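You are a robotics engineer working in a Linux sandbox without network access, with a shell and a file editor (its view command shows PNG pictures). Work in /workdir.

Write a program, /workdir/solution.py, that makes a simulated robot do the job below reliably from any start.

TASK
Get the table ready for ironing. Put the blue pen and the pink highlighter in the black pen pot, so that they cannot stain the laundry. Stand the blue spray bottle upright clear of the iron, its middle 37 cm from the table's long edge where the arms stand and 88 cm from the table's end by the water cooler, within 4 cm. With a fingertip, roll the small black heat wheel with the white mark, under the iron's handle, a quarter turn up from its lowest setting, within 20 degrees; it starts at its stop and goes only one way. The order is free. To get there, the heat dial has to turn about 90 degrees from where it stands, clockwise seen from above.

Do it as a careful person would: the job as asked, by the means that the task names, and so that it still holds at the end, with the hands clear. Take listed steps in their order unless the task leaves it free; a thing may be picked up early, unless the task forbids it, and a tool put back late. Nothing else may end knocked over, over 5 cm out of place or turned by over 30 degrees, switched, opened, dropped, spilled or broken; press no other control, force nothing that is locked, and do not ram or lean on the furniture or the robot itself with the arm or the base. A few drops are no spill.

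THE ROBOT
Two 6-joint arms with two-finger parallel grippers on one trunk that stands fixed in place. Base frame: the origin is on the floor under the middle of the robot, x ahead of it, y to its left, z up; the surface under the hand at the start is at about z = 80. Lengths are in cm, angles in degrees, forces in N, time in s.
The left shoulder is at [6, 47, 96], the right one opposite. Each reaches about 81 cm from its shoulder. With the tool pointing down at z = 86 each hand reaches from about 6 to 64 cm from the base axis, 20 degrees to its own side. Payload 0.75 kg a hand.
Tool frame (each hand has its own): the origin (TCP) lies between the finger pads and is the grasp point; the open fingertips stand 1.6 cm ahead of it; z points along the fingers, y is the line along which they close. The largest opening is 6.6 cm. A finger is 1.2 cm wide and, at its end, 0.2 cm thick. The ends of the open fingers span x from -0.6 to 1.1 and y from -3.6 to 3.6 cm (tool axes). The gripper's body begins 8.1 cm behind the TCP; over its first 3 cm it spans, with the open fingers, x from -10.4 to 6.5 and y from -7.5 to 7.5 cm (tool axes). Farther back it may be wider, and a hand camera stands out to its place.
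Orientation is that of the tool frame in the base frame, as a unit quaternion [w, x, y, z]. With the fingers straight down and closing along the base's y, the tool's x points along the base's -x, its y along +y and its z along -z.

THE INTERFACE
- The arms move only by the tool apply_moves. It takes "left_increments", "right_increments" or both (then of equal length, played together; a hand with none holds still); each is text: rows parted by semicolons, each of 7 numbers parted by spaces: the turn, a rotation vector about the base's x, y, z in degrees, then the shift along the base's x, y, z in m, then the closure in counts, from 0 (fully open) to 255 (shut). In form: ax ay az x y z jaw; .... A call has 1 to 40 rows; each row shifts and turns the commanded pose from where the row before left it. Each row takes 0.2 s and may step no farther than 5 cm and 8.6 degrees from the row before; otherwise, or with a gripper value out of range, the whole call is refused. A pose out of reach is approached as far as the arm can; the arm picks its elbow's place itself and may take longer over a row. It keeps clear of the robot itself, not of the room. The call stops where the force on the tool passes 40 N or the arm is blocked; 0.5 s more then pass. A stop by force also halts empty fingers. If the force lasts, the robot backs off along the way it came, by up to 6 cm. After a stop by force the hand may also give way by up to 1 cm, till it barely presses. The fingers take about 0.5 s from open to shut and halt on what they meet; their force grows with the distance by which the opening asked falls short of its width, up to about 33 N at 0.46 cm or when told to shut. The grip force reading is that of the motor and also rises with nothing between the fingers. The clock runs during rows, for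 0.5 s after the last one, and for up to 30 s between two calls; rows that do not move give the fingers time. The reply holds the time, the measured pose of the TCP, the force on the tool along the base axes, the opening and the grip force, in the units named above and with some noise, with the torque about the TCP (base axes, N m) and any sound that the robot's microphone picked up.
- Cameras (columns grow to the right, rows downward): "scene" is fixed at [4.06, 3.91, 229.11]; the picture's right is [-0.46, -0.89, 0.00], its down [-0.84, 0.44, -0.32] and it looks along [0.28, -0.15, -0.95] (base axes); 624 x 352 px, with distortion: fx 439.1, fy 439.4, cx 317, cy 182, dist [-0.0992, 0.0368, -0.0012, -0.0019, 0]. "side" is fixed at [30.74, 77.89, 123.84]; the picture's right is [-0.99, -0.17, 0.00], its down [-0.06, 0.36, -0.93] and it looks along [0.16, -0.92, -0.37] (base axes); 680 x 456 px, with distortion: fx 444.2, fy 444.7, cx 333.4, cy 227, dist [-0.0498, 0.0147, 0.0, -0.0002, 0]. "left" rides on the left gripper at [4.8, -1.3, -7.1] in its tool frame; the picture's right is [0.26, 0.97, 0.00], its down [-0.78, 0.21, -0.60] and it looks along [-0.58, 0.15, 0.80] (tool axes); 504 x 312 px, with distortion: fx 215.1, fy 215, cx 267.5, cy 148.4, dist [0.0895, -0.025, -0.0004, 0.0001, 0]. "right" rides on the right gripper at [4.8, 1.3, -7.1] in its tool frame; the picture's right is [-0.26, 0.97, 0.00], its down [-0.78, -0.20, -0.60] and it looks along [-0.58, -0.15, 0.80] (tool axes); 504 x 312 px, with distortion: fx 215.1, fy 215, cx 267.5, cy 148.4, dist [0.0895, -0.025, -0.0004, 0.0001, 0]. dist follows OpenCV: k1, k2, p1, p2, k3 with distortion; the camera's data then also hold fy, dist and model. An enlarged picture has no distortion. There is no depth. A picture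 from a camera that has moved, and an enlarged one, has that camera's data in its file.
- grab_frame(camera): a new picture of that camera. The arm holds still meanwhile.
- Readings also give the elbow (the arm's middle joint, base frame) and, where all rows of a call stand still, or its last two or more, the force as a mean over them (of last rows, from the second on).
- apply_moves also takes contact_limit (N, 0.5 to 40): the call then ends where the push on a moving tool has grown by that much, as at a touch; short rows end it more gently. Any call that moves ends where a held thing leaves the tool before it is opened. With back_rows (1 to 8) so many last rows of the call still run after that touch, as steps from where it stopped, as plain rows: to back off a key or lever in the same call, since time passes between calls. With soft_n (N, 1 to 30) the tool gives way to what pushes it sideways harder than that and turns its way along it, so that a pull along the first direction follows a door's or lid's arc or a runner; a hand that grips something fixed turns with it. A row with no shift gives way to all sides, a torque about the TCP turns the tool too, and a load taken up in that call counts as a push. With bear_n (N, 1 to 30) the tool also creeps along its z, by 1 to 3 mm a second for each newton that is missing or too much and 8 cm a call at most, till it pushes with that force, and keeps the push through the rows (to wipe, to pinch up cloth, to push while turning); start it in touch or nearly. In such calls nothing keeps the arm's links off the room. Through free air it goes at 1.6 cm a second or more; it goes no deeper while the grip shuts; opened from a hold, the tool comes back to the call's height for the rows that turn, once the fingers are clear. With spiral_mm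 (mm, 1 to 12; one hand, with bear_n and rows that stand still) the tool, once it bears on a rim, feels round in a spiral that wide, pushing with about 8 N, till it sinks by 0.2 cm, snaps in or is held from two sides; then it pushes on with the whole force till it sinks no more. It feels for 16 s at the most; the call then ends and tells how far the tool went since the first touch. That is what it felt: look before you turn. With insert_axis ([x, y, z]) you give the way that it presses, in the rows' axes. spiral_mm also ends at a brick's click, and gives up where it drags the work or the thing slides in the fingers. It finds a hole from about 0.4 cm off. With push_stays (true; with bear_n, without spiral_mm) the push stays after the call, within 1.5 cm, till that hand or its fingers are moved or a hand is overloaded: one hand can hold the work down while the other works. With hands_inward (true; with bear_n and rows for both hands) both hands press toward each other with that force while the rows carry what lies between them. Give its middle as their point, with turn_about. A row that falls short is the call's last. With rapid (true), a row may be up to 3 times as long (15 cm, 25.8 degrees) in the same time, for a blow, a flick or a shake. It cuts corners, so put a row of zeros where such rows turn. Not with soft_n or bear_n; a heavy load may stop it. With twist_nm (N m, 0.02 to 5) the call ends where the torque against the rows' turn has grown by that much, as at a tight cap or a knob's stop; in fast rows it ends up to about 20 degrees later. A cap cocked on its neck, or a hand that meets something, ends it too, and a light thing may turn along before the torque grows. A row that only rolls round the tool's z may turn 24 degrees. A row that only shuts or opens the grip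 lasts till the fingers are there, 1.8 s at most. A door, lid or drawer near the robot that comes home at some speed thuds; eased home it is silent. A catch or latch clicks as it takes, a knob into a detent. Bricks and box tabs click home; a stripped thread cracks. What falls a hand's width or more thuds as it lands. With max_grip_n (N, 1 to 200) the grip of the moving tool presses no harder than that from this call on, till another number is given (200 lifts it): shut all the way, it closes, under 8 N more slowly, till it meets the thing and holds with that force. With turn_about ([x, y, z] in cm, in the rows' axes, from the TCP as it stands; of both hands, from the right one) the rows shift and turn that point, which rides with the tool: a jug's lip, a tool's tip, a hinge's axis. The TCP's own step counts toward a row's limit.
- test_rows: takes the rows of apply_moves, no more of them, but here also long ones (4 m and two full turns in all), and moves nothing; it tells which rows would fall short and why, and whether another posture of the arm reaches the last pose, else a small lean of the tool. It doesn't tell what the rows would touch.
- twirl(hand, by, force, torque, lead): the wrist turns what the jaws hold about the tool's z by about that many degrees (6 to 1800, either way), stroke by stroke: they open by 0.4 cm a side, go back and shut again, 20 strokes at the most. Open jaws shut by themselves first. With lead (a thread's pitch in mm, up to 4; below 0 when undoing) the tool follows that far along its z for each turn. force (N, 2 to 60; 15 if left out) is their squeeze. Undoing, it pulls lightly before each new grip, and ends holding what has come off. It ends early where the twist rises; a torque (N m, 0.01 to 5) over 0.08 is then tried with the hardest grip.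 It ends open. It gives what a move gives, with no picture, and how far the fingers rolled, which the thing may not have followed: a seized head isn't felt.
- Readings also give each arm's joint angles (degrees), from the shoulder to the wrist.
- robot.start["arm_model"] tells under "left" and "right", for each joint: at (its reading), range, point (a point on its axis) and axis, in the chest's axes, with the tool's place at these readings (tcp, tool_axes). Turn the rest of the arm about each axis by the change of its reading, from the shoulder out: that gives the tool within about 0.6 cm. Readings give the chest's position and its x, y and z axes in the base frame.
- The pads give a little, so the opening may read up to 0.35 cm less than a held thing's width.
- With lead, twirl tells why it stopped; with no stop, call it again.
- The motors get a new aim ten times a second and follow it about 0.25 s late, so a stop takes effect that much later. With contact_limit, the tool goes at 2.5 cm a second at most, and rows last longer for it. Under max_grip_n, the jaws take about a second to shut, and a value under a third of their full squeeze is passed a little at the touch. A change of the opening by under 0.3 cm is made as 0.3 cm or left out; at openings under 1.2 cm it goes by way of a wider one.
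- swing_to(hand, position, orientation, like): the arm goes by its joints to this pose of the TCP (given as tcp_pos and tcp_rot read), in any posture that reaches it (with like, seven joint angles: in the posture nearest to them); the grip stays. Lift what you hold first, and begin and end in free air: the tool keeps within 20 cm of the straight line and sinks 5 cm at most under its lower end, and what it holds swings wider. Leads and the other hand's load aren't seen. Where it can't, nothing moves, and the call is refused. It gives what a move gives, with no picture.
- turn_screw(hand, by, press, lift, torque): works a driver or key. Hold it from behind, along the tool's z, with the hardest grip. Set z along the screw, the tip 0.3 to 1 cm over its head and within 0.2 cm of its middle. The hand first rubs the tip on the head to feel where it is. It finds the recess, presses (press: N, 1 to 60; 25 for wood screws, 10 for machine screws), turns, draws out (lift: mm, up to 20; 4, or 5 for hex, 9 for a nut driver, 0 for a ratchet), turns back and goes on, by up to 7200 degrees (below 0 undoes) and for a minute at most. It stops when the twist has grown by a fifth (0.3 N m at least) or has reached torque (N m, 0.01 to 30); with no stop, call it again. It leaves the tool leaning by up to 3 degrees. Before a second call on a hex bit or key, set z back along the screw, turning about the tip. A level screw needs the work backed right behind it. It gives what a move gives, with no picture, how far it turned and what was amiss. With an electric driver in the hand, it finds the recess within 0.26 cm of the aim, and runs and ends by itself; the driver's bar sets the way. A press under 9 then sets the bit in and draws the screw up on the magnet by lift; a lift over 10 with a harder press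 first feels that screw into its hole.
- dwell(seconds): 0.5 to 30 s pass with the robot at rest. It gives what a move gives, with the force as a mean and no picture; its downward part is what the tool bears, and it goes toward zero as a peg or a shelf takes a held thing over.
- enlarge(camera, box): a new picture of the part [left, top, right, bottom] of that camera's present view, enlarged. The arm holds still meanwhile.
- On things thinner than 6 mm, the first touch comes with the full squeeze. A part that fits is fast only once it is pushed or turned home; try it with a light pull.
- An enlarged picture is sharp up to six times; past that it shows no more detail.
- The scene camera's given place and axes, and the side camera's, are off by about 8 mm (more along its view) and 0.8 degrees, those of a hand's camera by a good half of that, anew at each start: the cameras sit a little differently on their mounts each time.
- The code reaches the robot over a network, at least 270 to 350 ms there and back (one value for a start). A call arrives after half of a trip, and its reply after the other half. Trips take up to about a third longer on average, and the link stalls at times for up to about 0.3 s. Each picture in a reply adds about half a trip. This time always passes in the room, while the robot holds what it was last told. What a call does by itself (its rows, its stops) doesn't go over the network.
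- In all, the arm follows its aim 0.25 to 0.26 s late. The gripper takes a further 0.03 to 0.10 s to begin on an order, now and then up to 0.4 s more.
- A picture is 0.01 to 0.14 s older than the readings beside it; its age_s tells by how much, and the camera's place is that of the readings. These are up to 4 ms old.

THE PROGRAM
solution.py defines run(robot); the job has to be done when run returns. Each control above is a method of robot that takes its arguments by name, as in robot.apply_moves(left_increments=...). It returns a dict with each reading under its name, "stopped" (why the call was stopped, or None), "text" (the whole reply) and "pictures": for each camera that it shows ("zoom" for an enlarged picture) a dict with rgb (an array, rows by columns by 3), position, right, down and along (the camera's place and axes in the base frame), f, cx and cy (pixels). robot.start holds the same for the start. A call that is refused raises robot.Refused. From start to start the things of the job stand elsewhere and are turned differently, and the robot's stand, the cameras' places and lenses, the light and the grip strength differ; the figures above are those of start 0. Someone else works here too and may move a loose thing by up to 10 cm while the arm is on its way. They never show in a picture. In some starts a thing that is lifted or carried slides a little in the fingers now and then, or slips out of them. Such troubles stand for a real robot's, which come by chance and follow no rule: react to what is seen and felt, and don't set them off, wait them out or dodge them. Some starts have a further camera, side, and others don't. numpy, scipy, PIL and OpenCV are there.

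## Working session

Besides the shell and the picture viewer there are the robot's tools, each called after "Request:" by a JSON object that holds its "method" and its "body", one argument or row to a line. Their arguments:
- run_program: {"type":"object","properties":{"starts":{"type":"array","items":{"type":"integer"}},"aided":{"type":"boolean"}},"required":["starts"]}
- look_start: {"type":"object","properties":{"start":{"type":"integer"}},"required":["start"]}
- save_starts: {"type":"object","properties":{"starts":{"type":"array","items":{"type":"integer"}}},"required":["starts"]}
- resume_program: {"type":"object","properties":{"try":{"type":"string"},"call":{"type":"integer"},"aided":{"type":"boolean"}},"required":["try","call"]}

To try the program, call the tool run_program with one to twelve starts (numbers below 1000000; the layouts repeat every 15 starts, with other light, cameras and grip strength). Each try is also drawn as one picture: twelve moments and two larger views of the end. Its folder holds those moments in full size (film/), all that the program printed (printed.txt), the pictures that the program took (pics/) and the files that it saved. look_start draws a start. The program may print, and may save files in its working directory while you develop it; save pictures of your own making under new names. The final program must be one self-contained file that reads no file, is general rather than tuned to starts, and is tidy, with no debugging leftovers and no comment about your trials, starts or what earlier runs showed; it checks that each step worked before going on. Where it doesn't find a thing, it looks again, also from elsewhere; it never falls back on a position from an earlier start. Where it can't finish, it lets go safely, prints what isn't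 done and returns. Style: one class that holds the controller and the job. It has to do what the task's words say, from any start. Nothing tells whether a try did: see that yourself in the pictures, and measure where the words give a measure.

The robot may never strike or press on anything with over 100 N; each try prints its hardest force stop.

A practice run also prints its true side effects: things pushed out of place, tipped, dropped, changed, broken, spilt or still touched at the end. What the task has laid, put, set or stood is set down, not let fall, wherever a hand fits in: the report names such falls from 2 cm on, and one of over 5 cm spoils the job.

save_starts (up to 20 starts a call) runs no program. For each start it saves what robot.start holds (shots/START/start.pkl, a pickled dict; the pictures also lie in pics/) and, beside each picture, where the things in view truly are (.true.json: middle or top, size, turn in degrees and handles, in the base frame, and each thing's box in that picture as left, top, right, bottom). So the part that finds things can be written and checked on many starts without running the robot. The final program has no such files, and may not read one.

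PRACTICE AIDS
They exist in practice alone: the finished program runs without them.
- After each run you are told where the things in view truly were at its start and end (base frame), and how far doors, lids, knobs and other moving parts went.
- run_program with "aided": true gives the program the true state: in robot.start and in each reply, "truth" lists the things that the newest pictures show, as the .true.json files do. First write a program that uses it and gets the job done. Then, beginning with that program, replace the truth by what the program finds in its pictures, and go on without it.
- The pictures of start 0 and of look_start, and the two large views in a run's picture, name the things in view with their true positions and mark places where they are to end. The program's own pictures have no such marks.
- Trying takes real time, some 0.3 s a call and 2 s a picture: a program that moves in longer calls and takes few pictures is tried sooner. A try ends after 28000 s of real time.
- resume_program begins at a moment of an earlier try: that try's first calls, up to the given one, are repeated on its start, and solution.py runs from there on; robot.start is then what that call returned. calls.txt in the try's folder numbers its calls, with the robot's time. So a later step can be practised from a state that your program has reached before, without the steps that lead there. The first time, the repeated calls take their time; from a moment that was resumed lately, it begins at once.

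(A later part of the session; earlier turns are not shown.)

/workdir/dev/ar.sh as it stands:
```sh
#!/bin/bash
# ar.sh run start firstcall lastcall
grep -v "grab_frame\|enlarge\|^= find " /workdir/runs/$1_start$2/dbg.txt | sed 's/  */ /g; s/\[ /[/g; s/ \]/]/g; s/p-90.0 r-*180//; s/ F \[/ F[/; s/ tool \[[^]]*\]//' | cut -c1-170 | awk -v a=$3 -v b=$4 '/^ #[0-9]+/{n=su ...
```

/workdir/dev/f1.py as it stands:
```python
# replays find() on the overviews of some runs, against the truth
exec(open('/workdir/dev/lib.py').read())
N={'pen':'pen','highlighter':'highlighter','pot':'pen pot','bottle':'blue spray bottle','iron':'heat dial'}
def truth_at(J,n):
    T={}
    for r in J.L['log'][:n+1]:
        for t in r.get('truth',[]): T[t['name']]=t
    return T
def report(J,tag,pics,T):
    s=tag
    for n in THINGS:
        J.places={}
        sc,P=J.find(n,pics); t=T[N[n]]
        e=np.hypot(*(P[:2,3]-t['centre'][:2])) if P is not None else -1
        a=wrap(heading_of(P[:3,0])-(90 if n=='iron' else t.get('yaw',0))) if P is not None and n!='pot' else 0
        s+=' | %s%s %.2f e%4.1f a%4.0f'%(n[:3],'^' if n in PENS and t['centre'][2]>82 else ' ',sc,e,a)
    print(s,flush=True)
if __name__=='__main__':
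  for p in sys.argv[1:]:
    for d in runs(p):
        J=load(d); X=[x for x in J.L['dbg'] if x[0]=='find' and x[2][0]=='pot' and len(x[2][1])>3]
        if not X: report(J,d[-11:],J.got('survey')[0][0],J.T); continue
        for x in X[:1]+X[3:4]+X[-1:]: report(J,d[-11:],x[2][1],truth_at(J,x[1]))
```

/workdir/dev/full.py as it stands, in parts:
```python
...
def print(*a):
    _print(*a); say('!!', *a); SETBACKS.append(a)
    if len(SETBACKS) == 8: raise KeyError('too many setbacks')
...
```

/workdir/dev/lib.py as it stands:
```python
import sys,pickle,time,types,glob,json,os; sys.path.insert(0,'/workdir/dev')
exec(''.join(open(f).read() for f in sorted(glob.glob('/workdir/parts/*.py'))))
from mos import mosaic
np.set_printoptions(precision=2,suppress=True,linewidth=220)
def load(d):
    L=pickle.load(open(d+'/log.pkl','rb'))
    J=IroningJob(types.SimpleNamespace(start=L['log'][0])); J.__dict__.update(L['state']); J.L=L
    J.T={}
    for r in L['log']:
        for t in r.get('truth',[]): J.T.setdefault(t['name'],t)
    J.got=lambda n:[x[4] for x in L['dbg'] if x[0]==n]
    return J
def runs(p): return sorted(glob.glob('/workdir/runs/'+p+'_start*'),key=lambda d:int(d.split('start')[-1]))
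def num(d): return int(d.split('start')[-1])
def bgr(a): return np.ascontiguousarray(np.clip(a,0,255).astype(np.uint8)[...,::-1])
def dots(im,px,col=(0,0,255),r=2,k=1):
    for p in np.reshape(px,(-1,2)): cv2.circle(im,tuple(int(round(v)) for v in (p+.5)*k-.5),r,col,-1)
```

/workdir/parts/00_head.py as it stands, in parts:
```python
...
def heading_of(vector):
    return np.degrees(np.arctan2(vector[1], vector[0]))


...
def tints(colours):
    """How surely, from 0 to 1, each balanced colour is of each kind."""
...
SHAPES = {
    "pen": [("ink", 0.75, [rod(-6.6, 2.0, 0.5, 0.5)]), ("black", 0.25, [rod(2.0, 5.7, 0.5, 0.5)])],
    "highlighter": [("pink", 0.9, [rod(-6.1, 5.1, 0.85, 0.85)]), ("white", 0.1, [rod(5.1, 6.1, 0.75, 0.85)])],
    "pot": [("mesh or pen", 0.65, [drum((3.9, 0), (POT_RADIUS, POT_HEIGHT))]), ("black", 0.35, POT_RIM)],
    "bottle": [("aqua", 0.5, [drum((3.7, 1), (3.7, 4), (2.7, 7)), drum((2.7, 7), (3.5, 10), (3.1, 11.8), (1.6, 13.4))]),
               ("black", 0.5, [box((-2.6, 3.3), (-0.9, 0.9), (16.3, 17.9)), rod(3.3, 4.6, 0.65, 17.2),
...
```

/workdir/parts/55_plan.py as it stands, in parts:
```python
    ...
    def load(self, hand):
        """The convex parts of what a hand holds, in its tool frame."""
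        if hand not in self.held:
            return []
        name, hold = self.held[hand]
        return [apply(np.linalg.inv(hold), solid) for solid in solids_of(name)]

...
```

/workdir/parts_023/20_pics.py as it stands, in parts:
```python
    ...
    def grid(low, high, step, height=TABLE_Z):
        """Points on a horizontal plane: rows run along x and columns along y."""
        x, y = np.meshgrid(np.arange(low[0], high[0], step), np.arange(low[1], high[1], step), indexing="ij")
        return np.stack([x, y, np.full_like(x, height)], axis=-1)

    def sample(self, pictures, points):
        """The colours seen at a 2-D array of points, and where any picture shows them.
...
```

Request:
{"method": "run_program", "body": {
  "starts": [44,45,46,47,48,49,50,51,52,53,54,55],
  "aided": true
}}

```text
start 44: the program ran to its end; ended at 505 s after 269 calls; force stops 0; side effects: none; picture: runs/025_start44/film.png
truly, at the start (base frame, cm): heat dial middle [69.0, -21.0, 86.3], turned to 0.0 degrees (shut 0.0, open 210.0); pen middle [49.6, 26.9, 80.5], turned 89.0 degrees; pen pot middle [46.2, 12.7, 84.9], turned 161.0 degrees; highlighter middle [34.7, -25.6, 80.8], turned -42.0 degrees; blue spray bottle middle [51.0, -5.0, 86.9], turned -90.0 degrees; packing table top [84.0, 17.0, 80.0], turned -90.0 degrees; strip of tape middle [36.5, -79.8, 80.0], turned -90.0 degrees; trigger middle [51.0, -1.5, 94.3], turned to -0.0 degrees (shut 0.0, open 20.0); spray head middle [51.0, -3.9, 89.5], turned -90.0 degrees; strip of tape middle [42.5, -79.8, 80.0], turned -90.0 degrees; strip of tape middle [48.5, -79.8, 80.0], turned -90.0 degrees
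truly, at the end (base frame, cm): heat dial middle [69.0, -21.0, 86.3], turned to 88.5 degrees (shut 0.0, open 210.0); pen middle [47.3, 13.6, 86.4], turned -24.0 degrees; pen pot middle [46.2, 12.7, 84.9], turned 161.0 degrees; highlighter middle [46.3, 12.4, 85.9], turned -17.0 degrees; blue spray bottle middle [60.6, 26.9, 86.9], turned -50.0 degrees; packing table top [84.0, 17.0, 80.0], turned -90.0 degrees; strip of tape middle [36.5, -79.8, 80.0], turned -90.0 degrees; strip of tape middle [42.5, -79.8, 80.0], turned -90.0 degrees; strip of tape middle [48.5, -79.8, 80.0], turned -90.0 degrees
truly, parts that move: heat dial turns from 0 (shut) to 210 (open) degrees: 0 at the start, 0 to 88.5 on the way, 88.5 at the end; trigger turns from 0 (shut) to 20 (open) degrees: -0 at the start, -0 to -0 on the way, -0 at the end
The table is ready for ironing.

start 45: the program ran to its end; ended at 502 s after 254 calls; force stops 0; side effects: none; picture: runs/025_start45/film.png
truly, at the start (base frame, cm): heat dial middle [69.0, -21.0, 86.3], turned to 0.0 degrees (shut 0.0, open 210.0); pen middle [40.1, 27.9, 80.5], turned -149.0 degrees; pen pot middle [44.5, 16.5, 84.9], turned 171.0 degrees; highlighter middle [44.7, -4.3, 80.8], turned 92.0 degrees; blue spray bottle middle [51.0, -5.0, 86.9], turned -90.0 degrees; packing table top [84.0, 17.0, 80.0], turned -90.0 degrees; trigger middle [51.0, -1.5, 94.3], turned to -0.0 degrees (shut 0.0, open 20.0); spray head middle [51.0, -3.9, 89.5], turned -90.0 degrees; strip of tape middle [36.5, -79.8, 80.0], turned -90.0 degrees; strip of tape middle [42.5, -79.8, 80.0], turned -90.0 degrees; strip of tape middle [48.5, -79.8, 80.0], turned -90.0 degrees
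truly, at the end (base frame, cm): heat dial middle [69.0, -21.0, 86.3], turned to 91.8 degrees (shut 0.0, open 210.0); pen middle [45.1, 18.3, 86.4], turned 175.0 degrees; pen pot middle [44.5, 17.0, 84.9], turned 175.0 degrees; highlighter middle [45.8, 16.7, 86.3], turned -179.0 degrees; blue spray bottle middle [60.5, 25.7, 86.9], turned -49.0 degrees; packing table top [84.0, 17.0, 80.0], turned -90.0 degrees; strip of tape middle [36.5, -79.8, 80.0], turned -90.0 degrees; strip of tape middle [42.5, -79.8, 80.0], turned -90.0 degrees; strip of tape middle [48.5, -79.8, 80.0], turned -90.0 degrees
truly, parts that move: heat dial turns from 0 (shut) to 210 (open) degrees: 0 at the start, 0 to 91.8 on the way, 91.8 at the end; trigger turns from 0 (shut) to 20 (open) degrees: -0 at the start, -0 to -0 on the way, -0 at the end
The table is ready for ironing.

start 46: the program ran to its end; ended at 496 s after 237 calls; force stops 0; side effects: none; picture: runs/025_start46/film.png
truly, at the start (base frame, cm): heat dial middle [69.0, -31.0, 86.3], turned to 0.0 degrees (shut 0.0, open 210.0); pen middle [38.6, 15.6, 80.5], turned -73.0 degrees; pen pot middle [46.0, -3.5, 84.9], turned 37.0 degrees; highlighter middle [33.5, -22.8, 80.8], turned 52.0 degrees; blue spray bottle middle [51.0, -15.0, 86.9], turned -90.0 degrees; packing table top [84.0, 7.0, 80.0], turned -90.0 degrees; spray head middle [51.0, -13.9, 89.5], turned -90.0 degrees; trigger middle [51.0, -11.5, 94.3], turned to -0.0 degrees (shut 0.0, open 20.0); black iron middle [69.0, -33.3, 87.0], turned 90.0 degrees
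truly, at the end (base frame, cm): heat dial middle [69.0, -31.0, 86.3], turned to 90.0 degrees (shut 0.0, open 210.0); pen middle [45.8, -4.2, 86.2], turned 119.0 degrees; pen pot middle [46.0, -3.5, 84.9], turned 37.0 degrees; highlighter middle [46.7, -3.0, 86.1], turned -102.0 degrees; blue spray bottle middle [60.8, 17.7, 86.9], turned -24.0 degrees; packing table top [84.0, 7.0, 80.0], turned -90.0 degrees; strip of tape middle [36.5, -89.8, 80.0], turned -90.0 degrees
truly, parts that move: heat dial turns from 0 (shut) to 210 (open) degrees: 0 at the start, 0 to 90 on the way, 90 at the end; trigger turns from 0 (shut) to 20 (open) degrees: -0 at the start, -0 to -0 on the way, -0 at the end
The table is ready for ironing.

start 47: the program ran to its end; ended at 430 s after 215 calls; force stops 0; side effects: none; picture: runs/025_start47/film.png
truly, at the start (base frame, cm): heat dial middle [69.0, -21.0, 86.3], turned to 0.0 degrees (shut 0.0, open 210.0); pen middle [48.3, 34.1, 80.5], turned 100.0 degrees; pen pot middle [42.4, 8.4, 84.9], turned 173.0 degrees; highlighter middle [31.9, -21.3, 80.8], turned -103.0 degrees; blue spray bottle middle [51.0, -5.0, 86.9], turned -90.0 degrees; packing table top [84.0, 17.0, 80.0], turned -90.0 degrees; strip of tape middle [36.5, -79.8, 80.0], turned -90.0 degrees; strip of tape middle [42.5, -79.8, 80.0], turned -90.0 degrees; trigger middle [51.0, -1.5, 94.3], turned to -0.0 degrees (shut 0.0, open 20.0); spray head middle [51.0, -3.9, 89.5], turned -90.0 degrees; strip of tape middle [48.5, -79.8, 80.0], turned -90.0 degrees; creased handkerchief middle [65.8, -61.3, 80.1], its own corners [[51.8, -48.6, 80.1], [52.8, -73.4, 80.2], [78.2, -73.1, 80.1], [77.3, -48.2, 80.1]], 100% lying open
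truly, at the end (base frame, cm): heat dial middle [69.0, -21.0, 86.3], turned to 93.2 degrees (shut 0.0, open 210.0); pen middle [42.3, 7.6, 86.3], turned -22.0 degrees; pen pot middle [42.0, 8.6, 84.9], turned 172.0 degrees; highlighter middle [43.1, 9.7, 86.4], turned -126.0 degrees; blue spray bottle middle [60.9, 27.8, 86.9], turned -51.0 degrees; packing table top [84.0, 17.0, 80.0], turned -90.0 degrees; strip of tape middle [36.5, -79.8, 80.0], turned -90.0 degrees; strip of tape middle [42.5, -79.8, 80.0], turned -90.0 degrees; strip of tape middle [48.5, -79.8, 80.0], turned -90.0 degrees
truly, parts that move: heat dial turns from 0 (shut) to 210 (open) degrees: 0 at the start, 0 to 93.2 on the way, 93.2 at the end; trigger turns from 0 (shut) to 20 (open) degrees: -0 at the start, -0 to -0 on the way, -0 at the end
The table is ready for ironing.

start 48: the program ran to its end; ended at 496 s after 270 calls; force stops 0; side effects: none; picture: runs/025_start48/film.png
truly, at the start (base frame, cm): heat dial middle [69.0, -21.0, 86.3], turned to 0.0 degrees (shut 0.0, open 210.0); pen middle [48.5, 29.4, 80.5], turned 98.0 degrees; pen pot middle [45.2, 15.0, 84.9], turned -173.0 degrees; highlighter middle [42.8, -30.4, 80.8], turned 5.0 degrees; blue spray bottle middle [51.0, -5.0, 86.9], turned -90.0 degrees; packing table top [84.0, 17.0, 80.0], turned -90.0 degrees; strip of tape middle [36.5, -79.8, 80.0], turned -90.0 degrees; strip of tape middle [42.5, -79.8, 80.0], turned -90.0 degrees; trigger middle [51.0, -1.5, 94.3], turned to -0.0 degrees (shut 0.0, open 20.0); spray head middle [51.0, -3.9, 89.5], turned -90.0 degrees; strip of tape middle [48.5, -79.8, 80.0], turned -90.0 degrees
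truly, at the end (base frame, cm): heat dial middle [69.0, -21.0, 86.3], turned to 86.3 degrees (shut 0.0, open 210.0); pen middle [45.9, 15.6, 86.3], turned -11.0 degrees; pen pot middle [45.2, 15.1, 84.9], turned -172.0 degrees; highlighter middle [46.0, 14.3, 86.2], turned -11.0 degrees; blue spray bottle middle [60.5, 26.6, 86.9], turned -51.0 degrees; packing table top [84.0, 17.0, 80.0], turned -90.0 degrees; strip of tape middle [36.5, -79.8, 80.0], turned -90.0 degrees; strip of tape middle [42.5, -79.8, 80.0], turned -90.0 degrees; strip of tape middle [48.5, -79.8, 80.0], turned -90.0 degrees
truly, parts that move: heat dial turns from 0 (shut) to 210 (open) degrees: 0 at the start, 0 to 86.3 on the way, 86.3 at the end; trigger turns from 0 (shut) to 20 (open) degrees: -0 at the start, -0 to -0 on the way, -0 at the end
The table is ready for ironing.

start 49: the program ran to its end; ended at 441 s after 224 calls; force stops 0; side effects: none; picture: runs/025_start49/film.png
truly, at the start (base frame, cm): heat dial middle [69.0, -21.0, 86.3], turned to 0.0 degrees (shut 0.0, open 210.0); pen middle [33.5, 23.2, 80.5], turned 124.0 degrees; pen pot middle [43.5, 7.8, 84.9], turned 118.0 degrees; highlighter middle [36.4, -15.0, 80.8], turned 23.0 degrees; blue spray bottle middle [51.0, -5.0, 86.9], turned -90.0 degrees; packing table top [84.0, 17.0, 80.0], turned -90.0 degrees; strip of tape middle [36.5, -79.8, 80.0], turned -90.0 degrees; trigger middle [51.0, -1.5, 94.3], turned to -0.0 degrees (shut 0.0, open 20.0); strip of tape middle [42.5, -79.8, 80.0], turned -90.0 degrees; spray head middle [51.0, -3.9, 89.5], turned -90.0 degrees; strip of tape middle [48.5, -79.8, 80.0], turned -90.0 degrees
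truly, at the end (base frame, cm): heat dial middle [69.0, -21.0, 86.3], turned to 89.1 degrees (shut 0.0, open 210.0); pen middle [43.5, 7.0, 86.3], turned -45.0 degrees; pen pot middle [43.5, 7.8, 84.9], turned 118.0 degrees; highlighter middle [44.3, 9.2, 86.4], turned -122.0 degrees; blue spray bottle middle [60.4, 27.7, 86.9], turned -52.0 degrees; packing table top [84.0, 17.0, 80.0], turned -90.0 degrees; strip of tape middle [36.5, -79.8, 80.0], turned -90.0 degrees; strip of tape middle [42.5, -79.8, 80.0], turned -90.0 degrees; strip of tape middle [48.5, -79.8, 80.0], turned -90.0 degrees
truly, parts that move: heat dial turns from 0 (shut) to 210 (open) degrees: 0 at the start, 0 to 89.1 on the way, 89.1 at the end; trigger turns from 0 (shut) to 20 (open) degrees: -0 at the start, -0 to -0 on the way, -0 at the end
The table is ready for ironing.

start 50: the program ran to its end; ended at 437 s after 231 calls; force stops 0; side effects: none; picture: runs/025_start50/film.png
truly, at the start (base frame, cm): heat dial middle [74.0, -26.0, 86.3], turned to 0.0 degrees (shut 0.0, open 210.0); pen middle [37.7, 16.8, 80.5], turned 21.0 degrees; pen pot middle [48.1, 4.1, 84.9], turned -78.0 degrees; highlighter middle [40.7, -25.3, 80.8], turned 51.0 degrees; blue spray bottle middle [56.0, -10.0, 86.9], turned -90.0 degrees; packing table top [89.0, 12.0, 80.0], turned -90.0 degrees; trigger middle [56.0, -6.5, 94.3], turned to -0.0 degrees (shut 0.0, open 20.0); spray head middle [56.0, -8.9, 89.5], turned -90.0 degrees; strip of tape middle [41.5, -84.8, 80.0], turned -90.0 degrees; strip of tape middle [47.5, -84.8, 80.0], turned -90.0 degrees
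truly, at the end (base frame, cm): heat dial middle [74.0, -26.0, 86.3], turned to 92.6 degrees (shut 0.0, open 210.0); pen middle [47.9, 3.6, 86.2], turned 116.0 degrees; pen pot middle [48.0, 4.2, 84.9], turned -78.0 degrees; highlighter middle [49.0, 5.4, 86.4], turned 54.0 degrees; blue spray bottle middle [66.9, 21.9, 86.9], turned -2.0 degrees; packing table top [89.0, 12.0, 80.0], turned -90.0 degrees; strip of tape middle [41.5, -84.8, 80.0], turned -90.0 degrees; strip of tape middle [47.5, -84.8, 80.0], turned -90.0 degrees
truly, parts that move: heat dial turns from 0 (shut) to 210 (open) degrees: 0 at the start, 0 to 92.6 on the way, 92.6 at the end; trigger turns from 0 (shut) to 20 (open) degrees: -0 at the start, -0 to -0 on the way, -0 at the end
The table is ready for ironing.

start 51: the program ran to its end; ended at 535 s after 305 calls; force stops 0; side effects: none; picture: runs/025_start51/film.png
truly, at the start (base frame, cm): heat dial middle [74.0, -21.0, 86.3], turned to 0.0 degrees (shut 0.0, open 210.0); pen middle [42.1, 24.8, 80.5], turned -168.0 degrees; pen pot middle [42.8, 14.1, 84.9], turned 65.0 degrees; highlighter middle [41.6, -9.4, 80.8], turned 13.0 degrees; blue spray bottle middle [56.0, -5.0, 86.9], turned -90.0 degrees; packing table top [89.0, 17.0, 80.0], turned -90.0 degrees; strip of tape middle [41.5, -79.8, 80.0], turned -90.0 degrees; strip of tape middle [47.5, -79.8, 80.0], turned -90.0 degrees; trigger middle [56.0, -1.5, 94.3], turned to -0.0 degrees (shut 0.0, open 20.0); strip of tape middle [53.5, -79.8, 80.0], turned -90.0 degrees; spray head middle [56.0, -3.9, 89.5], turned -90.0 degrees
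truly, at the end (base frame, cm): heat dial middle [74.0, -21.0, 86.3], turned to 83.6 degrees (shut 0.0, open 210.0); pen middle [43.2, 13.4, 86.4], turned -10.0 degrees; pen pot middle [42.8, 14.0, 84.9], turned 64.0 degrees; highlighter middle [44.6, 14.5, 86.4], turned 164.0 degrees; blue spray bottle middle [66.7, 27.2, 86.9], turned -37.0 degrees; packing table top [89.0, 17.0, 80.0], turned -90.0 degrees; strip of tape middle [41.5, -79.8, 80.0], turned -90.0 degrees; strip of tape middle [47.5, -79.8, 80.0], turned -90.0 degrees
truly, parts that move: heat dial turns from 0 (shut) to 210 (open) degrees: 0 at the start, 0 to 83.6 on the way, 83.6 at the end; trigger turns from 0 (shut) to 20 (open) degrees: -0 at the start, -0 to -0 on the way, -0 at the end
The table is ready for ironing.

start 52: the program ran to its end; ended at 585 s after 305 calls; force stops 0; side effects: none; picture: runs/025_start52/film.png
truly, at the start (base frame, cm): heat dial middle [69.0, -31.0, 86.3], turned to 0.0 degrees (shut 0.0, open 210.0); pen middle [37.8, 14.4, 80.5], turned -5.0 degrees; pen pot middle [44.2, -3.4, 84.9], turned -83.0 degrees; highlighter middle [53.3, -31.8, 80.8], turned 97.0 degrees; blue spray bottle middle [51.0, -15.0, 86.9], turned -90.0 degrees; packing table top [84.0, 7.0, 80.0], turned -90.0 degrees; trigger middle [51.0, -11.5, 94.3], turned to -0.0 degrees (shut 0.0, open 20.0); spray head middle [51.0, -13.9, 89.5], turned -90.0 degrees; strip of tape middle [36.5, -89.8, 80.0], turned -90.0 degrees; strip of tape middle [42.5, -89.8, 80.0], turned -90.0 degrees
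truly, at the end (base frame, cm): heat dial middle [69.0, -31.0, 86.3], turned to 89.1 degrees (shut 0.0, open 210.0); pen middle [45.3, -0.4, 86.9], turned 161.0 degrees; pen pot middle [44.0, -2.7, 84.9], turned -82.0 degrees; highlighter middle [45.4, -2.8, 86.4], turned 8.0 degrees; blue spray bottle middle [61.7, 18.9, 86.9], turned -1.0 degrees; packing table top [84.0, 7.0, 80.0], turned -90.0 degrees; strip of tape middle [36.5, -89.8, 80.0], turned -90.0 degrees
truly, parts that move: heat dial turns from 0 (shut) to 210 (open) degrees: 0 at the start, 0 to 89.1 on the way, 89.1 at the end; trigger turns from 0 (shut) to 20 (open) degrees: -0 at the start, -0 to -0 on the way, -0 at the end
Setback: no hand can bring the pen to its place
Setback: no hand can bring the pen to its place
Setback: no hand can bring the pen to its place
Setback: no hand can bring the pen to its place
Setback: no hand can bring the pen to its place
Setback: no hand can bring the pen to its place
Not done: pen

start 53: the program ran to its end; ended at 447 s after 229 calls; force stops 0; side effects: none; picture: runs/025_start53/film.png
truly, at the start (base frame, cm): heat dial middle [69.0, -21.0, 86.3], turned to 0.0 degrees (shut 0.0, open 210.0); pen middle [49.9, 32.4, 80.5], turned -43.0 degrees; pen pot middle [40.9, 12.8, 84.9], turned -137.0 degrees; highlighter middle [42.5, -32.4, 80.8], turned -176.0 degrees; blue spray bottle middle [51.0, -5.0, 86.9], turned -90.0 degrees; packing table top [84.0, 17.0, 80.0], turned -90.0 degrees; strip of tape middle [36.5, -79.8, 80.0], turned -90.0 degrees; strip of tape middle [42.5, -79.8, 80.0], turned -90.0 degrees; trigger middle [51.0, -1.5, 94.3], turned to -0.0 degrees (shut 0.0, open 20.0); spray head middle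 [51.0, -3.9, 89.5], turned -90.0 degrees; strip of tape middle [48.5, -79.8, 80.0], turned -90.0 degrees
truly, at the end (base frame, cm): heat dial middle [69.0, -21.0, 86.3], turned to 87.6 degrees (shut 0.0, open 210.0); pen middle [41.4, 12.5, 86.3], turned 106.0 degrees; pen pot middle [40.8, 12.8, 84.9], turned -136.0 degrees; highlighter middle [40.2, 13.9, 86.0], turned 36.0 degrees; blue spray bottle middle [60.4, 27.5, 86.9], turned -51.0 degrees; packing table top [84.0, 17.0, 80.0], turned -90.0 degrees; strip of tape middle [36.5, -79.8, 80.0], turned -90.0 degrees; strip of tape middle [42.5, -79.8, 80.0], turned -90.0 degrees; strip of tape middle [48.5, -79.8, 80.0], turned -90.0 degrees
truly, parts that move: heat dial turns from 0 (shut) to 210 (open) degrees: 0 at the start, 0 to 87.6 on the way, 87.6 at the end; trigger turns from 0 (shut) to 20 (open) degrees: -0 at the start, -0 to -0 on the way, -0 at the end
Setback: something has been moved
The table is ready for ironing.

start 54: the program ran to its end; ended at 486 s after 257 calls; force stops 0; side effects: none; picture: runs/025_start54/film.png
truly, at the start (base frame, cm): heat dial middle [74.0, -21.0, 86.3], turned to 0.0 degrees (shut 0.0, open 210.0); pen middle [47.2, 36.9, 80.5], turned 42.0 degrees; pen pot middle [46.6, 2.4, 84.9], turned 5.0 degrees; highlighter middle [41.7, -26.9, 80.8], turned -30.0 degrees; blue spray bottle middle [56.0, -5.0, 86.9], turned -90.0 degrees; packing table top [89.0, 17.0, 80.0], turned -90.0 degrees; strip of tape middle [41.5, -79.8, 80.0], turned -90.0 degrees; strip of tape middle [47.5, -79.8, 80.0], turned -90.0 degrees; trigger middle [56.0, -1.5, 94.3], turned to -0.0 degrees (shut 0.0, open 20.0); spray head middle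 [56.0, -3.9, 89.5], turned -90.0 degrees; strip of tape middle [53.5, -79.8, 80.0], turned -90.0 degrees
truly, at the end (base frame, cm): heat dial middle [74.0, -21.0, 86.3], turned to 83.9 degrees (shut 0.0, open 210.0); pen middle [47.3, 2.1, 86.2], turned -46.0 degrees; pen pot middle [46.6, 2.4, 84.9], turned 5.0 degrees; highlighter middle [46.7, 0.6, 86.4], turned -95.0 degrees; blue spray bottle middle [65.5, 27.3, 86.9], turned -2.0 degrees; packing table top [89.0, 17.0, 80.0], turned -90.0 degrees; strip of tape middle [41.5, -79.8, 80.0], turned -90.0 degrees; strip of tape middle [47.5, -79.8, 80.0], turned -90.0 degrees
truly, parts that move: heat dial turns from 0 (shut) to 210 (open) degrees: 0 at the start, 0 to 83.9 on the way, 83.9 at the end; trigger turns from 0 (shut) to 20 (open) degrees: -0 at the start, -0 to -0 on the way, -0 at the end
The table is ready for ironing.

start 55: the program ran to its end; ended at 418 s after 214 calls; force stops 0; side effects: none; picture: runs/025_start55/film.png
truly, at the start (base frame, cm): heat dial middle [69.0, -16.0, 86.3], turned to 0.0 degrees (shut 0.0, open 210.0); pen middle [41.4, 21.9, 80.5], turned -171.0 degrees; pen pot middle [40.6, 5.6, 84.9], turned 172.0 degrees; highlighter middle [41.1, -22.3, 80.8], turned 35.0 degrees; blue spray bottle middle [51.0, 0.0, 86.9], turned -90.0 degrees; packing table top [84.0, 22.0, 80.0], turned -90.0 degrees; strip of tape middle [36.5, -74.8, 80.0], turned -90.0 degrees; strip of tape middle [42.5, -74.8, 80.0], turned -90.0 degrees; spray head middle [51.0, 1.1, 89.5], turned -90.0 degrees; trigger middle [51.0, 3.5, 94.3], turned to -0.0 degrees (shut 0.0, open 20.0); strip of tape middle [48.5, -74.8, 80.0], turned -90.0 degrees
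truly, at the end (base frame, cm): heat dial middle [69.0, -16.0, 86.3], turned to 88.9 degrees (shut 0.0, open 210.0); pen middle [41.2, 5.4, 86.3], turned 1.0 degrees; pen pot middle [40.6, 5.6, 84.9], turned 172.0 degrees; highlighter middle [40.8, 7.2, 86.4], turned 82.0 degrees; blue spray bottle middle [60.8, 32.3, 86.9], turned -13.0 degrees; packing table top [84.0, 22.0, 80.0], turned -90.0 degrees; strip of tape middle [36.5, -74.8, 80.0], turned -90.0 degrees; strip of tape middle [42.5, -74.8, 80.0], turned -90.0 degrees; strip of tape middle [48.5, -74.8, 80.0], turned -90.0 degrees
truly, parts that move: heat dial turns from 0 (shut) to 210 (open) degrees: 0 at the start, 0 to 88.9 on the way, 88.9 at the end; trigger turns from 0 (shut) to 20 (open) degrees: -0 at the start, -0 to -0 on the way, -0 at the end
The table is ready for ironing.
```

```bash
cd /workdir; python dev/an.py 025 | cut -c1-400
```

```text
44 | off bot0.6 hig1.0 pen1.2 | wheel 46>35 46>37 16>15 | #65 bottle 0.2 (confirm left bottle); HO:hig
45 | off bot0.5 hig0.5 pen0.6 | wheel 46>52 28>39 | #65 bottle 0.3 (confirm left bottle); HO:hig; #186 pot 0.5 (lower left <44.70)
46 | off bot2.5 hig0.4 pen1.1 | wheel 46>53 27>37 | HO:bot
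47 | off bot0.3 hig0.5 pen1.1 | wheel 46>54 26>39 | #139 pot 0.4 (lower left <40.83)
48 | off bot0.6 hig0.8 pen1.2 | wheel 46>44 41>28 14>13 | HO:hig
49 | off bot0.6 hig1.2 pen0.6 | wheel 46>51 31>37 | 
50 | off bot0.8 hig0.4 pen0.5 | wheel 46>55 21>25 8>13 | #62 bottle 0.4 (confirm left bottle)
51 | off bot1.2 hig0.5 pen0.9 | wheel 46>23 46>20 45>18 27>6 17>0 15>16 | #67 bottle 0.4 (confirm left bottle); #79 bottle 0.4 (lower left <65.17)
52 | off bot2.1 hig1.0 pen1.9 | wheel 46>48 33>33 8>8 | HO:bot; #92 bottle 1.6 (confirm left bottle); #102 bottle 0.4 (lower left <60.99); #172 pot 0.7 (lower left <43.98); #185 Setback: no hand can bring the pen to its place; #192 Setback: no hand can bring the pen to its place; #277 Setback: no hand can bring the pen to its place; #284 Setback: no hand can bring the pen to its place; #291 Setbac
53 | off pen0.7 bot0.4 hig1.5 | wheel 46>55 21>33 | #96 bottle 0.2 (confirm left bottle); #121 highlighter 5.9 tilt90 (confirm right highligh); #123 Setback: something has been moved
54 | off bot0.5 hig0.3 pen0.8 | wheel 46>13 46>34 40>27 14>10 | 
55 | off bot0.5 hig0.3 pen0.4 | wheel 46>52 29>37 | 
```

```bash
cd /workdir; sed 's/  */ /g' runs/025_start52/dbg.txt | grep -v "grab_frame\|enlarge" | awk '/^ #[0-9]+/{n=substr($1,2)+0} n>=160 && n<=186' | sed 's/\[ /[/g; s/ \]/]/g; s/ tool \[[^]]*\]//; s/\[pic[^]]*\]//' | cut -c1-170; dev/ar.sh 025 52 88 94
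cat > dev/d10.py <<'EOF'
exec(open('/workdir/dev/f1.py').read().split("if __name__")[0])
ims=[]
for a in sys.argv[1:]:
    d,k,name=a.split(':'); J=load('/workdir/runs/'+d); x=[x for x in J.L['dbg'] if x[0]=='find' and x[2][0]==name and len(x[2][1])!=2 and x[1]>=int(k)][0]
    pics=x[2][1]; sc,F=x[4]; T=truth_at(J,x[1]); c=np.array(T['pen pot']['centre']); c[2]=80; print(a,x[1],round(sc,2),F[:2,3],heading_of(F[:3,0]),c,T[name]['centre'])
    g=J.grid(c-[12,15,0],c+[15,15,0],.0625); col,seen=J.sample(pics,g); t=tints(col)[SHAPES[name][0][0]]
    im=np.vstack([bgr(col*170)[::-1,::-1],bgr(np.dstack([t*255]*3))[::-1,::-1]]); ims.append(im)
cv2.imwrite('/workdir/v/a.png',np.hstack(ims))
EOF
python dev/d10.py 025_start52:180:pen
```

```text
 #160 t364 l rows15 <33.89 13.75 81.92 h-6 p69.3 r180> F [-1 0 17] w 4.05 2 q [58 23 112 -30 37 -106] 
 #161 t365 l rows1 <33.87 13.76 81.91 h-6 p69.4 r180> F [-4 3 10] w 4.05 2 q [58 23 112 -30 37 -106] 
 #162 t368 l rows7 <34.03 14.20 81.90 h-5 p69.7 r-179> F [-3 4 10] w 1.08 30 q [57 23 112 -30 37 -107] 
 * moved pen [37.8 14.4 80.5 -5. 0. 0.] -> [37.9 14.6 80.5 -6. 4. 0.]
 #163 t370 l rows9 <33.55 14.19 87.94 h-3 p71.3 r-176> F [1 -1 -10] w 1.05 30 q [57 16 108 -23 48 -116] 
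 ~ in hand pen [37.3 14.4 86.5] off [-0.68 0.68 0.1] yaw -7.0 tilt 5.0 exp 2
 #164 t372 l rows3 <34.01 14.10 89.95 h-5 p69.6 r-179> F [1 -1 -9] w 1.05 30 q [57 13 107 -24 50 -115] 
 ~ in hand pen [37.8 14.4 88.6] off [-0.68 0.74 0.05] yaw -6.0 tilt 6.0 exp 0
> set_down left False 
> travel left <44.88 -2.57 105.06 h-24 p30.3 r-0> 
 #165 t380 l rows33 <45.31 -2.98 106.38 h-22 p32.8 r1> F [-4 8 1] w 1.08 30 q [62 29 65 -49 48 61] 
 ~ in hand pen [45.5 -1.7 101.4] off [-0.21 1.36 -0.3] yaw 153.0 tilt 73.0 exp 77
= find bottle  [[43.8 0.35 62.], [79.8 36.35 98.]] -> [0.57634, <61.95 18.85 80.00 h-108 p-90.0 r180>] 0.4s
= find pot  [[26.85 -21.55 62.], [62.85 14.45 98.]] -> [0.545068, <44.80 -3.55 80.00 h-180 p-90.0 r180>] 0.0s
= find iron  [[51.6 -48.9 62.], [87.6 -12.9 98.]] -> [0.61187786, <69.50 -30.85 80.00 h-92 p-90.0 r-180>] 0.8s
= disturbed [44.97 -2.14 87.51] pot -> False 1.6s
= bring left <function IroningJob.set_down.<locals>.places at 0x7f81a912a -> <44.97 -2.14 87.51 h156 p-10.0 r-0> 2.2s
 #168 t384 l rows1 <44.99 -2.96 102.62 h-23 p32.0 r1> F [9 -20 -1] w 1.05 30 q [62 29 73 -56 41 69] 
 ~ in hand pen [45.3 -1.6 97.7] off [-0.15 1.47 -0.24] yaw 151.0 tilt 74.0 exp 78
 #169 t385 l rows2 <44.74 -2.78 105.02 h-25 p30.5 r0> F [8 -18 0] w 1.05 30 q [62 27 73 -56 41 68] 
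 ~ in hand pen [45.1 -1.5 100.1] off [-0.18 1.52 -0.25] yaw 154.0 tilt 75.0 exp 80
> lower left <44.88 -2.57 99.56 h-24 p30.3 r-0> {firmest:4}
 #170 t390 l rows20 <44.85 -1.96 101.49 h-25 p28.5 r-2> F [0 -2 6] w 1.05 30 q [62 27 81 -67 35 83] 
 ~ in hand pen [45.3 -0.7 96.5] off [-0.18 1.66 -0.35] yaw 160.0 tilt 77.0 exp 82
 #171 t394 l rows12 <45.11 -2.26 97.79 h-25 p28.6 r-2> F [1 -3 5] w 1.05 30 q [61 30 83 -74 34 91] 
 ~ in hand pen [45.7 -0.9 92.8] off [-0.04 1.75 -0.34] yaw 160.0 tilt 77.0 exp 82
> lower left <43.98 -1.70 92.26 h-24 p30.3 r-0> {firmest:4}
 #172 t398 l rows20 <43.60 -1.50 92.32 h-25 p28.2 r-1> F [3 -2 8] w 1.05 30 q [63 33 90 -90 33 110] 
 ~ in hand pen [44.2 0. 87.3] off [-0.06 1.9 -0.38] yaw 160.0 tilt 77.0 exp 82
 * moved pot [44.2 -3.4 84.9 -83. 0. 0.] -> [44. -2.7 84.9 -82. 0. 0.]
 * moved highlighter [45.7 -3.5 86.4 8. 71. 0.] -> [45.5 -2.6 86.4 14. 70. 0.]
= find bottle  [[43.8 0.35 62.], [79.8 36.35 98.]] -> [0.57863086, <61.95 18.95 80.00 h-108 p-90.0 r180>] 0.4s
= find pot  [[26.85 -21.55 62.], [62.85 14.45 98.]] -> [0.32687816, <44.60 -3.40 80.00 h-180 p-90.0 r180>] 0.0s
= find iron  [[51.6 -48.9 62.], [87.6 -12.9 98.]] -> [0.62122154, <69.50 -30.85 80.00 h-92 p-90.0 r-180>] 0.8s
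= disturbed [44.97 -2.14 87.51] pot -> False 1.5s
 #175 t404 l rows7 <43.53 -1.50 92.13 h-25 p28.1 r-1> F [1 -1 7] w 2.46 0 q [63 33 90 -91 33 111] 
 * moved pen [44.2 0. 87.3 160. 77. 0.] -> [45.3 -0.4 86.9 161. 66. 0.]
 * moved highlighter [45.5 -2.6 86.4 14. 70. 0.] -> [45.4 -2.8 86.4 8. 71. 0.]
 #176 t406 l rows8 <43.27 -1.44 96.04 h-24 p30.7 r0> F [2 0 -9] w 2.46 0 q [63 29 87 -75 35 93] 
 #177 t408 l rows4 <43.47 -1.74 98.96 h-25 p28.2 r-1> F [1 -1 -8] w 2.46 0 q [63 27 86 -75 35 92] 
> observe 
> travel left <28.11 62.51 112.00 h35 p90.0 r0> 
 #178 t415 l rows30 <28.82 62.82 114.77 h39 p88.7 r2> F [6 4 0] w 2.46 0 q [-34 -14 89 -2 105 4] 
= find pot  -> [0.57373905, <44.60 -2.90 80.00 h-180 p-90.0 r180>] 0.2s
= find bottle  -> [0.56554466, <61.80 18.45 80.00 h-111 p-90.0 r-180>] 0.7s
= find iron  -> [0.6739804, <69.60 -30.90 80.00 h-92 p-90.0 r-180>] 1.9s
= find highlighter  -> [0.56862366, <46.15 -1.40 80.00 h-140 p-90.0 r180>] 0.2s
= find_in_pot highlighter  -> [6.48, <45.87 -2.88 85.63 h-156 p-32.3 r0>] 0.1s
= find pen  -> [0.41951278, <46.65 1.65 80.00 h21 p-90.0 r180>] 0.2s
> put_away pen 
!! Setback: no hand can bring the pen to its place
> recover 
> observe 
= find pot  -> [0.57445943, <44.60 -2.90 80.00 h-180 p-90.0 r180>] 0.2s
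= find bottle  -> [0.56568885, <61.80 18.45 80.00 h-111 p-90.0 r-180>] 0.7s
= find iron  -> [0.66898453, <69.60 -30.90 80.00 h-92 p-90.0 r-180>] 1.8s
= find highlighter  -> [0.56996906, <46.10 -1.45 80.00 h-140 p-90.0 r180>] 0.2s
= find_in_pot highlighter  -> [6.48, <45.87 -2.88 85.63 h-156 p-32.3 r0>] 0.1s
= find pen  -> [0.42056328, <46.65 1.65 80.00 h21 p-90.0 r180>] 0.2s
> put_away pen 
!! Setback: no hand can bring the pen to its place
> recover 
> observe 
= find pot  -> [0.5749546, <44.60 -2.90 80.00 h-180 p-90.0 r180>] 0.2s
= find bottle  -> [0.5664302, <61.80 18.45 80.00 h-111 p-90.0 r-180>] 0.7s
= find iron  -> [0.6735572, <69.60 -30.90 80.00 h-92 p-90.0 r-180>] 1.9s
= find highlighter  -> [0.56932163, <46.15 -1.40 80.00 h-140 p-90.0 r180>] 0.2s
= find_in_pot highlighter  -> [6.48, <45.87 -2.88 85.63 h-156 p-32.3 r0>] 0.1s
= find pen  -> [0.42062336, <46.65 1.65 80.00 h21 p-90.0 r180>] 0.2s
> turn_wheel 
> travel right <55.47 -30.08 94.36 h-1 p32.0 r180> 
 #88 t205 l rows3 <36.06 -11.53 99.16 h-94 p30.6 r-1> F[-11 16 0] w 6.59 0 q [53 37 67 57 42 -73] 
> confirm left bottle 
= disturbed [35.8 -15.95 80.] bottle -> False 1.6s
 #91 t209 l rows3 <35.87 -15.75 97.00 h-93 p30.0 r-0> F[-12 18 0] w 6.59 0 q [56 46 56 54 40 -68] 
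 #92 t212 l rows7 <35.75 -16.01 97.04 h-93 p29.8 r0> F[-7 9 2] w 1.84 28 q [56 46 56 54 40 -68] 
 * moved bottle [35.1 -16. 86.9 -111. 0. 0.] -> [36.6 -16.5 87. -95. 2. 0.]
 #93 t214 l rows5 <35.81 -15.99 98.78 h-94 p31.8 r-1> F[-5 6 -9] w 1.84 28 q [56 46 51 47 44 -60] 
 ~ in hand bottle [36.3 -16.2 88.7] off [0.69 -0.64 0.05] yaw -95.0 tilt 3.0 exp 2
 #94 t215 l rows3 <35.82 -16.18 100.41 h-94 p30.6 r-0> F[4 -5 -10] w 1.84 28 q [56 46 49 47 45 -59] 
 ~ in hand bottle [36.4 -16.6 90.4] off [0.67 -0.63 0.13] yaw -96.0 tilt 2.0 exp 1
025_start52:180:pen 185 0.42 [46.65  1.65] -159.00000000000003 [44.  -2.7 80. ] [45.3, -0.4, 86.9]
```

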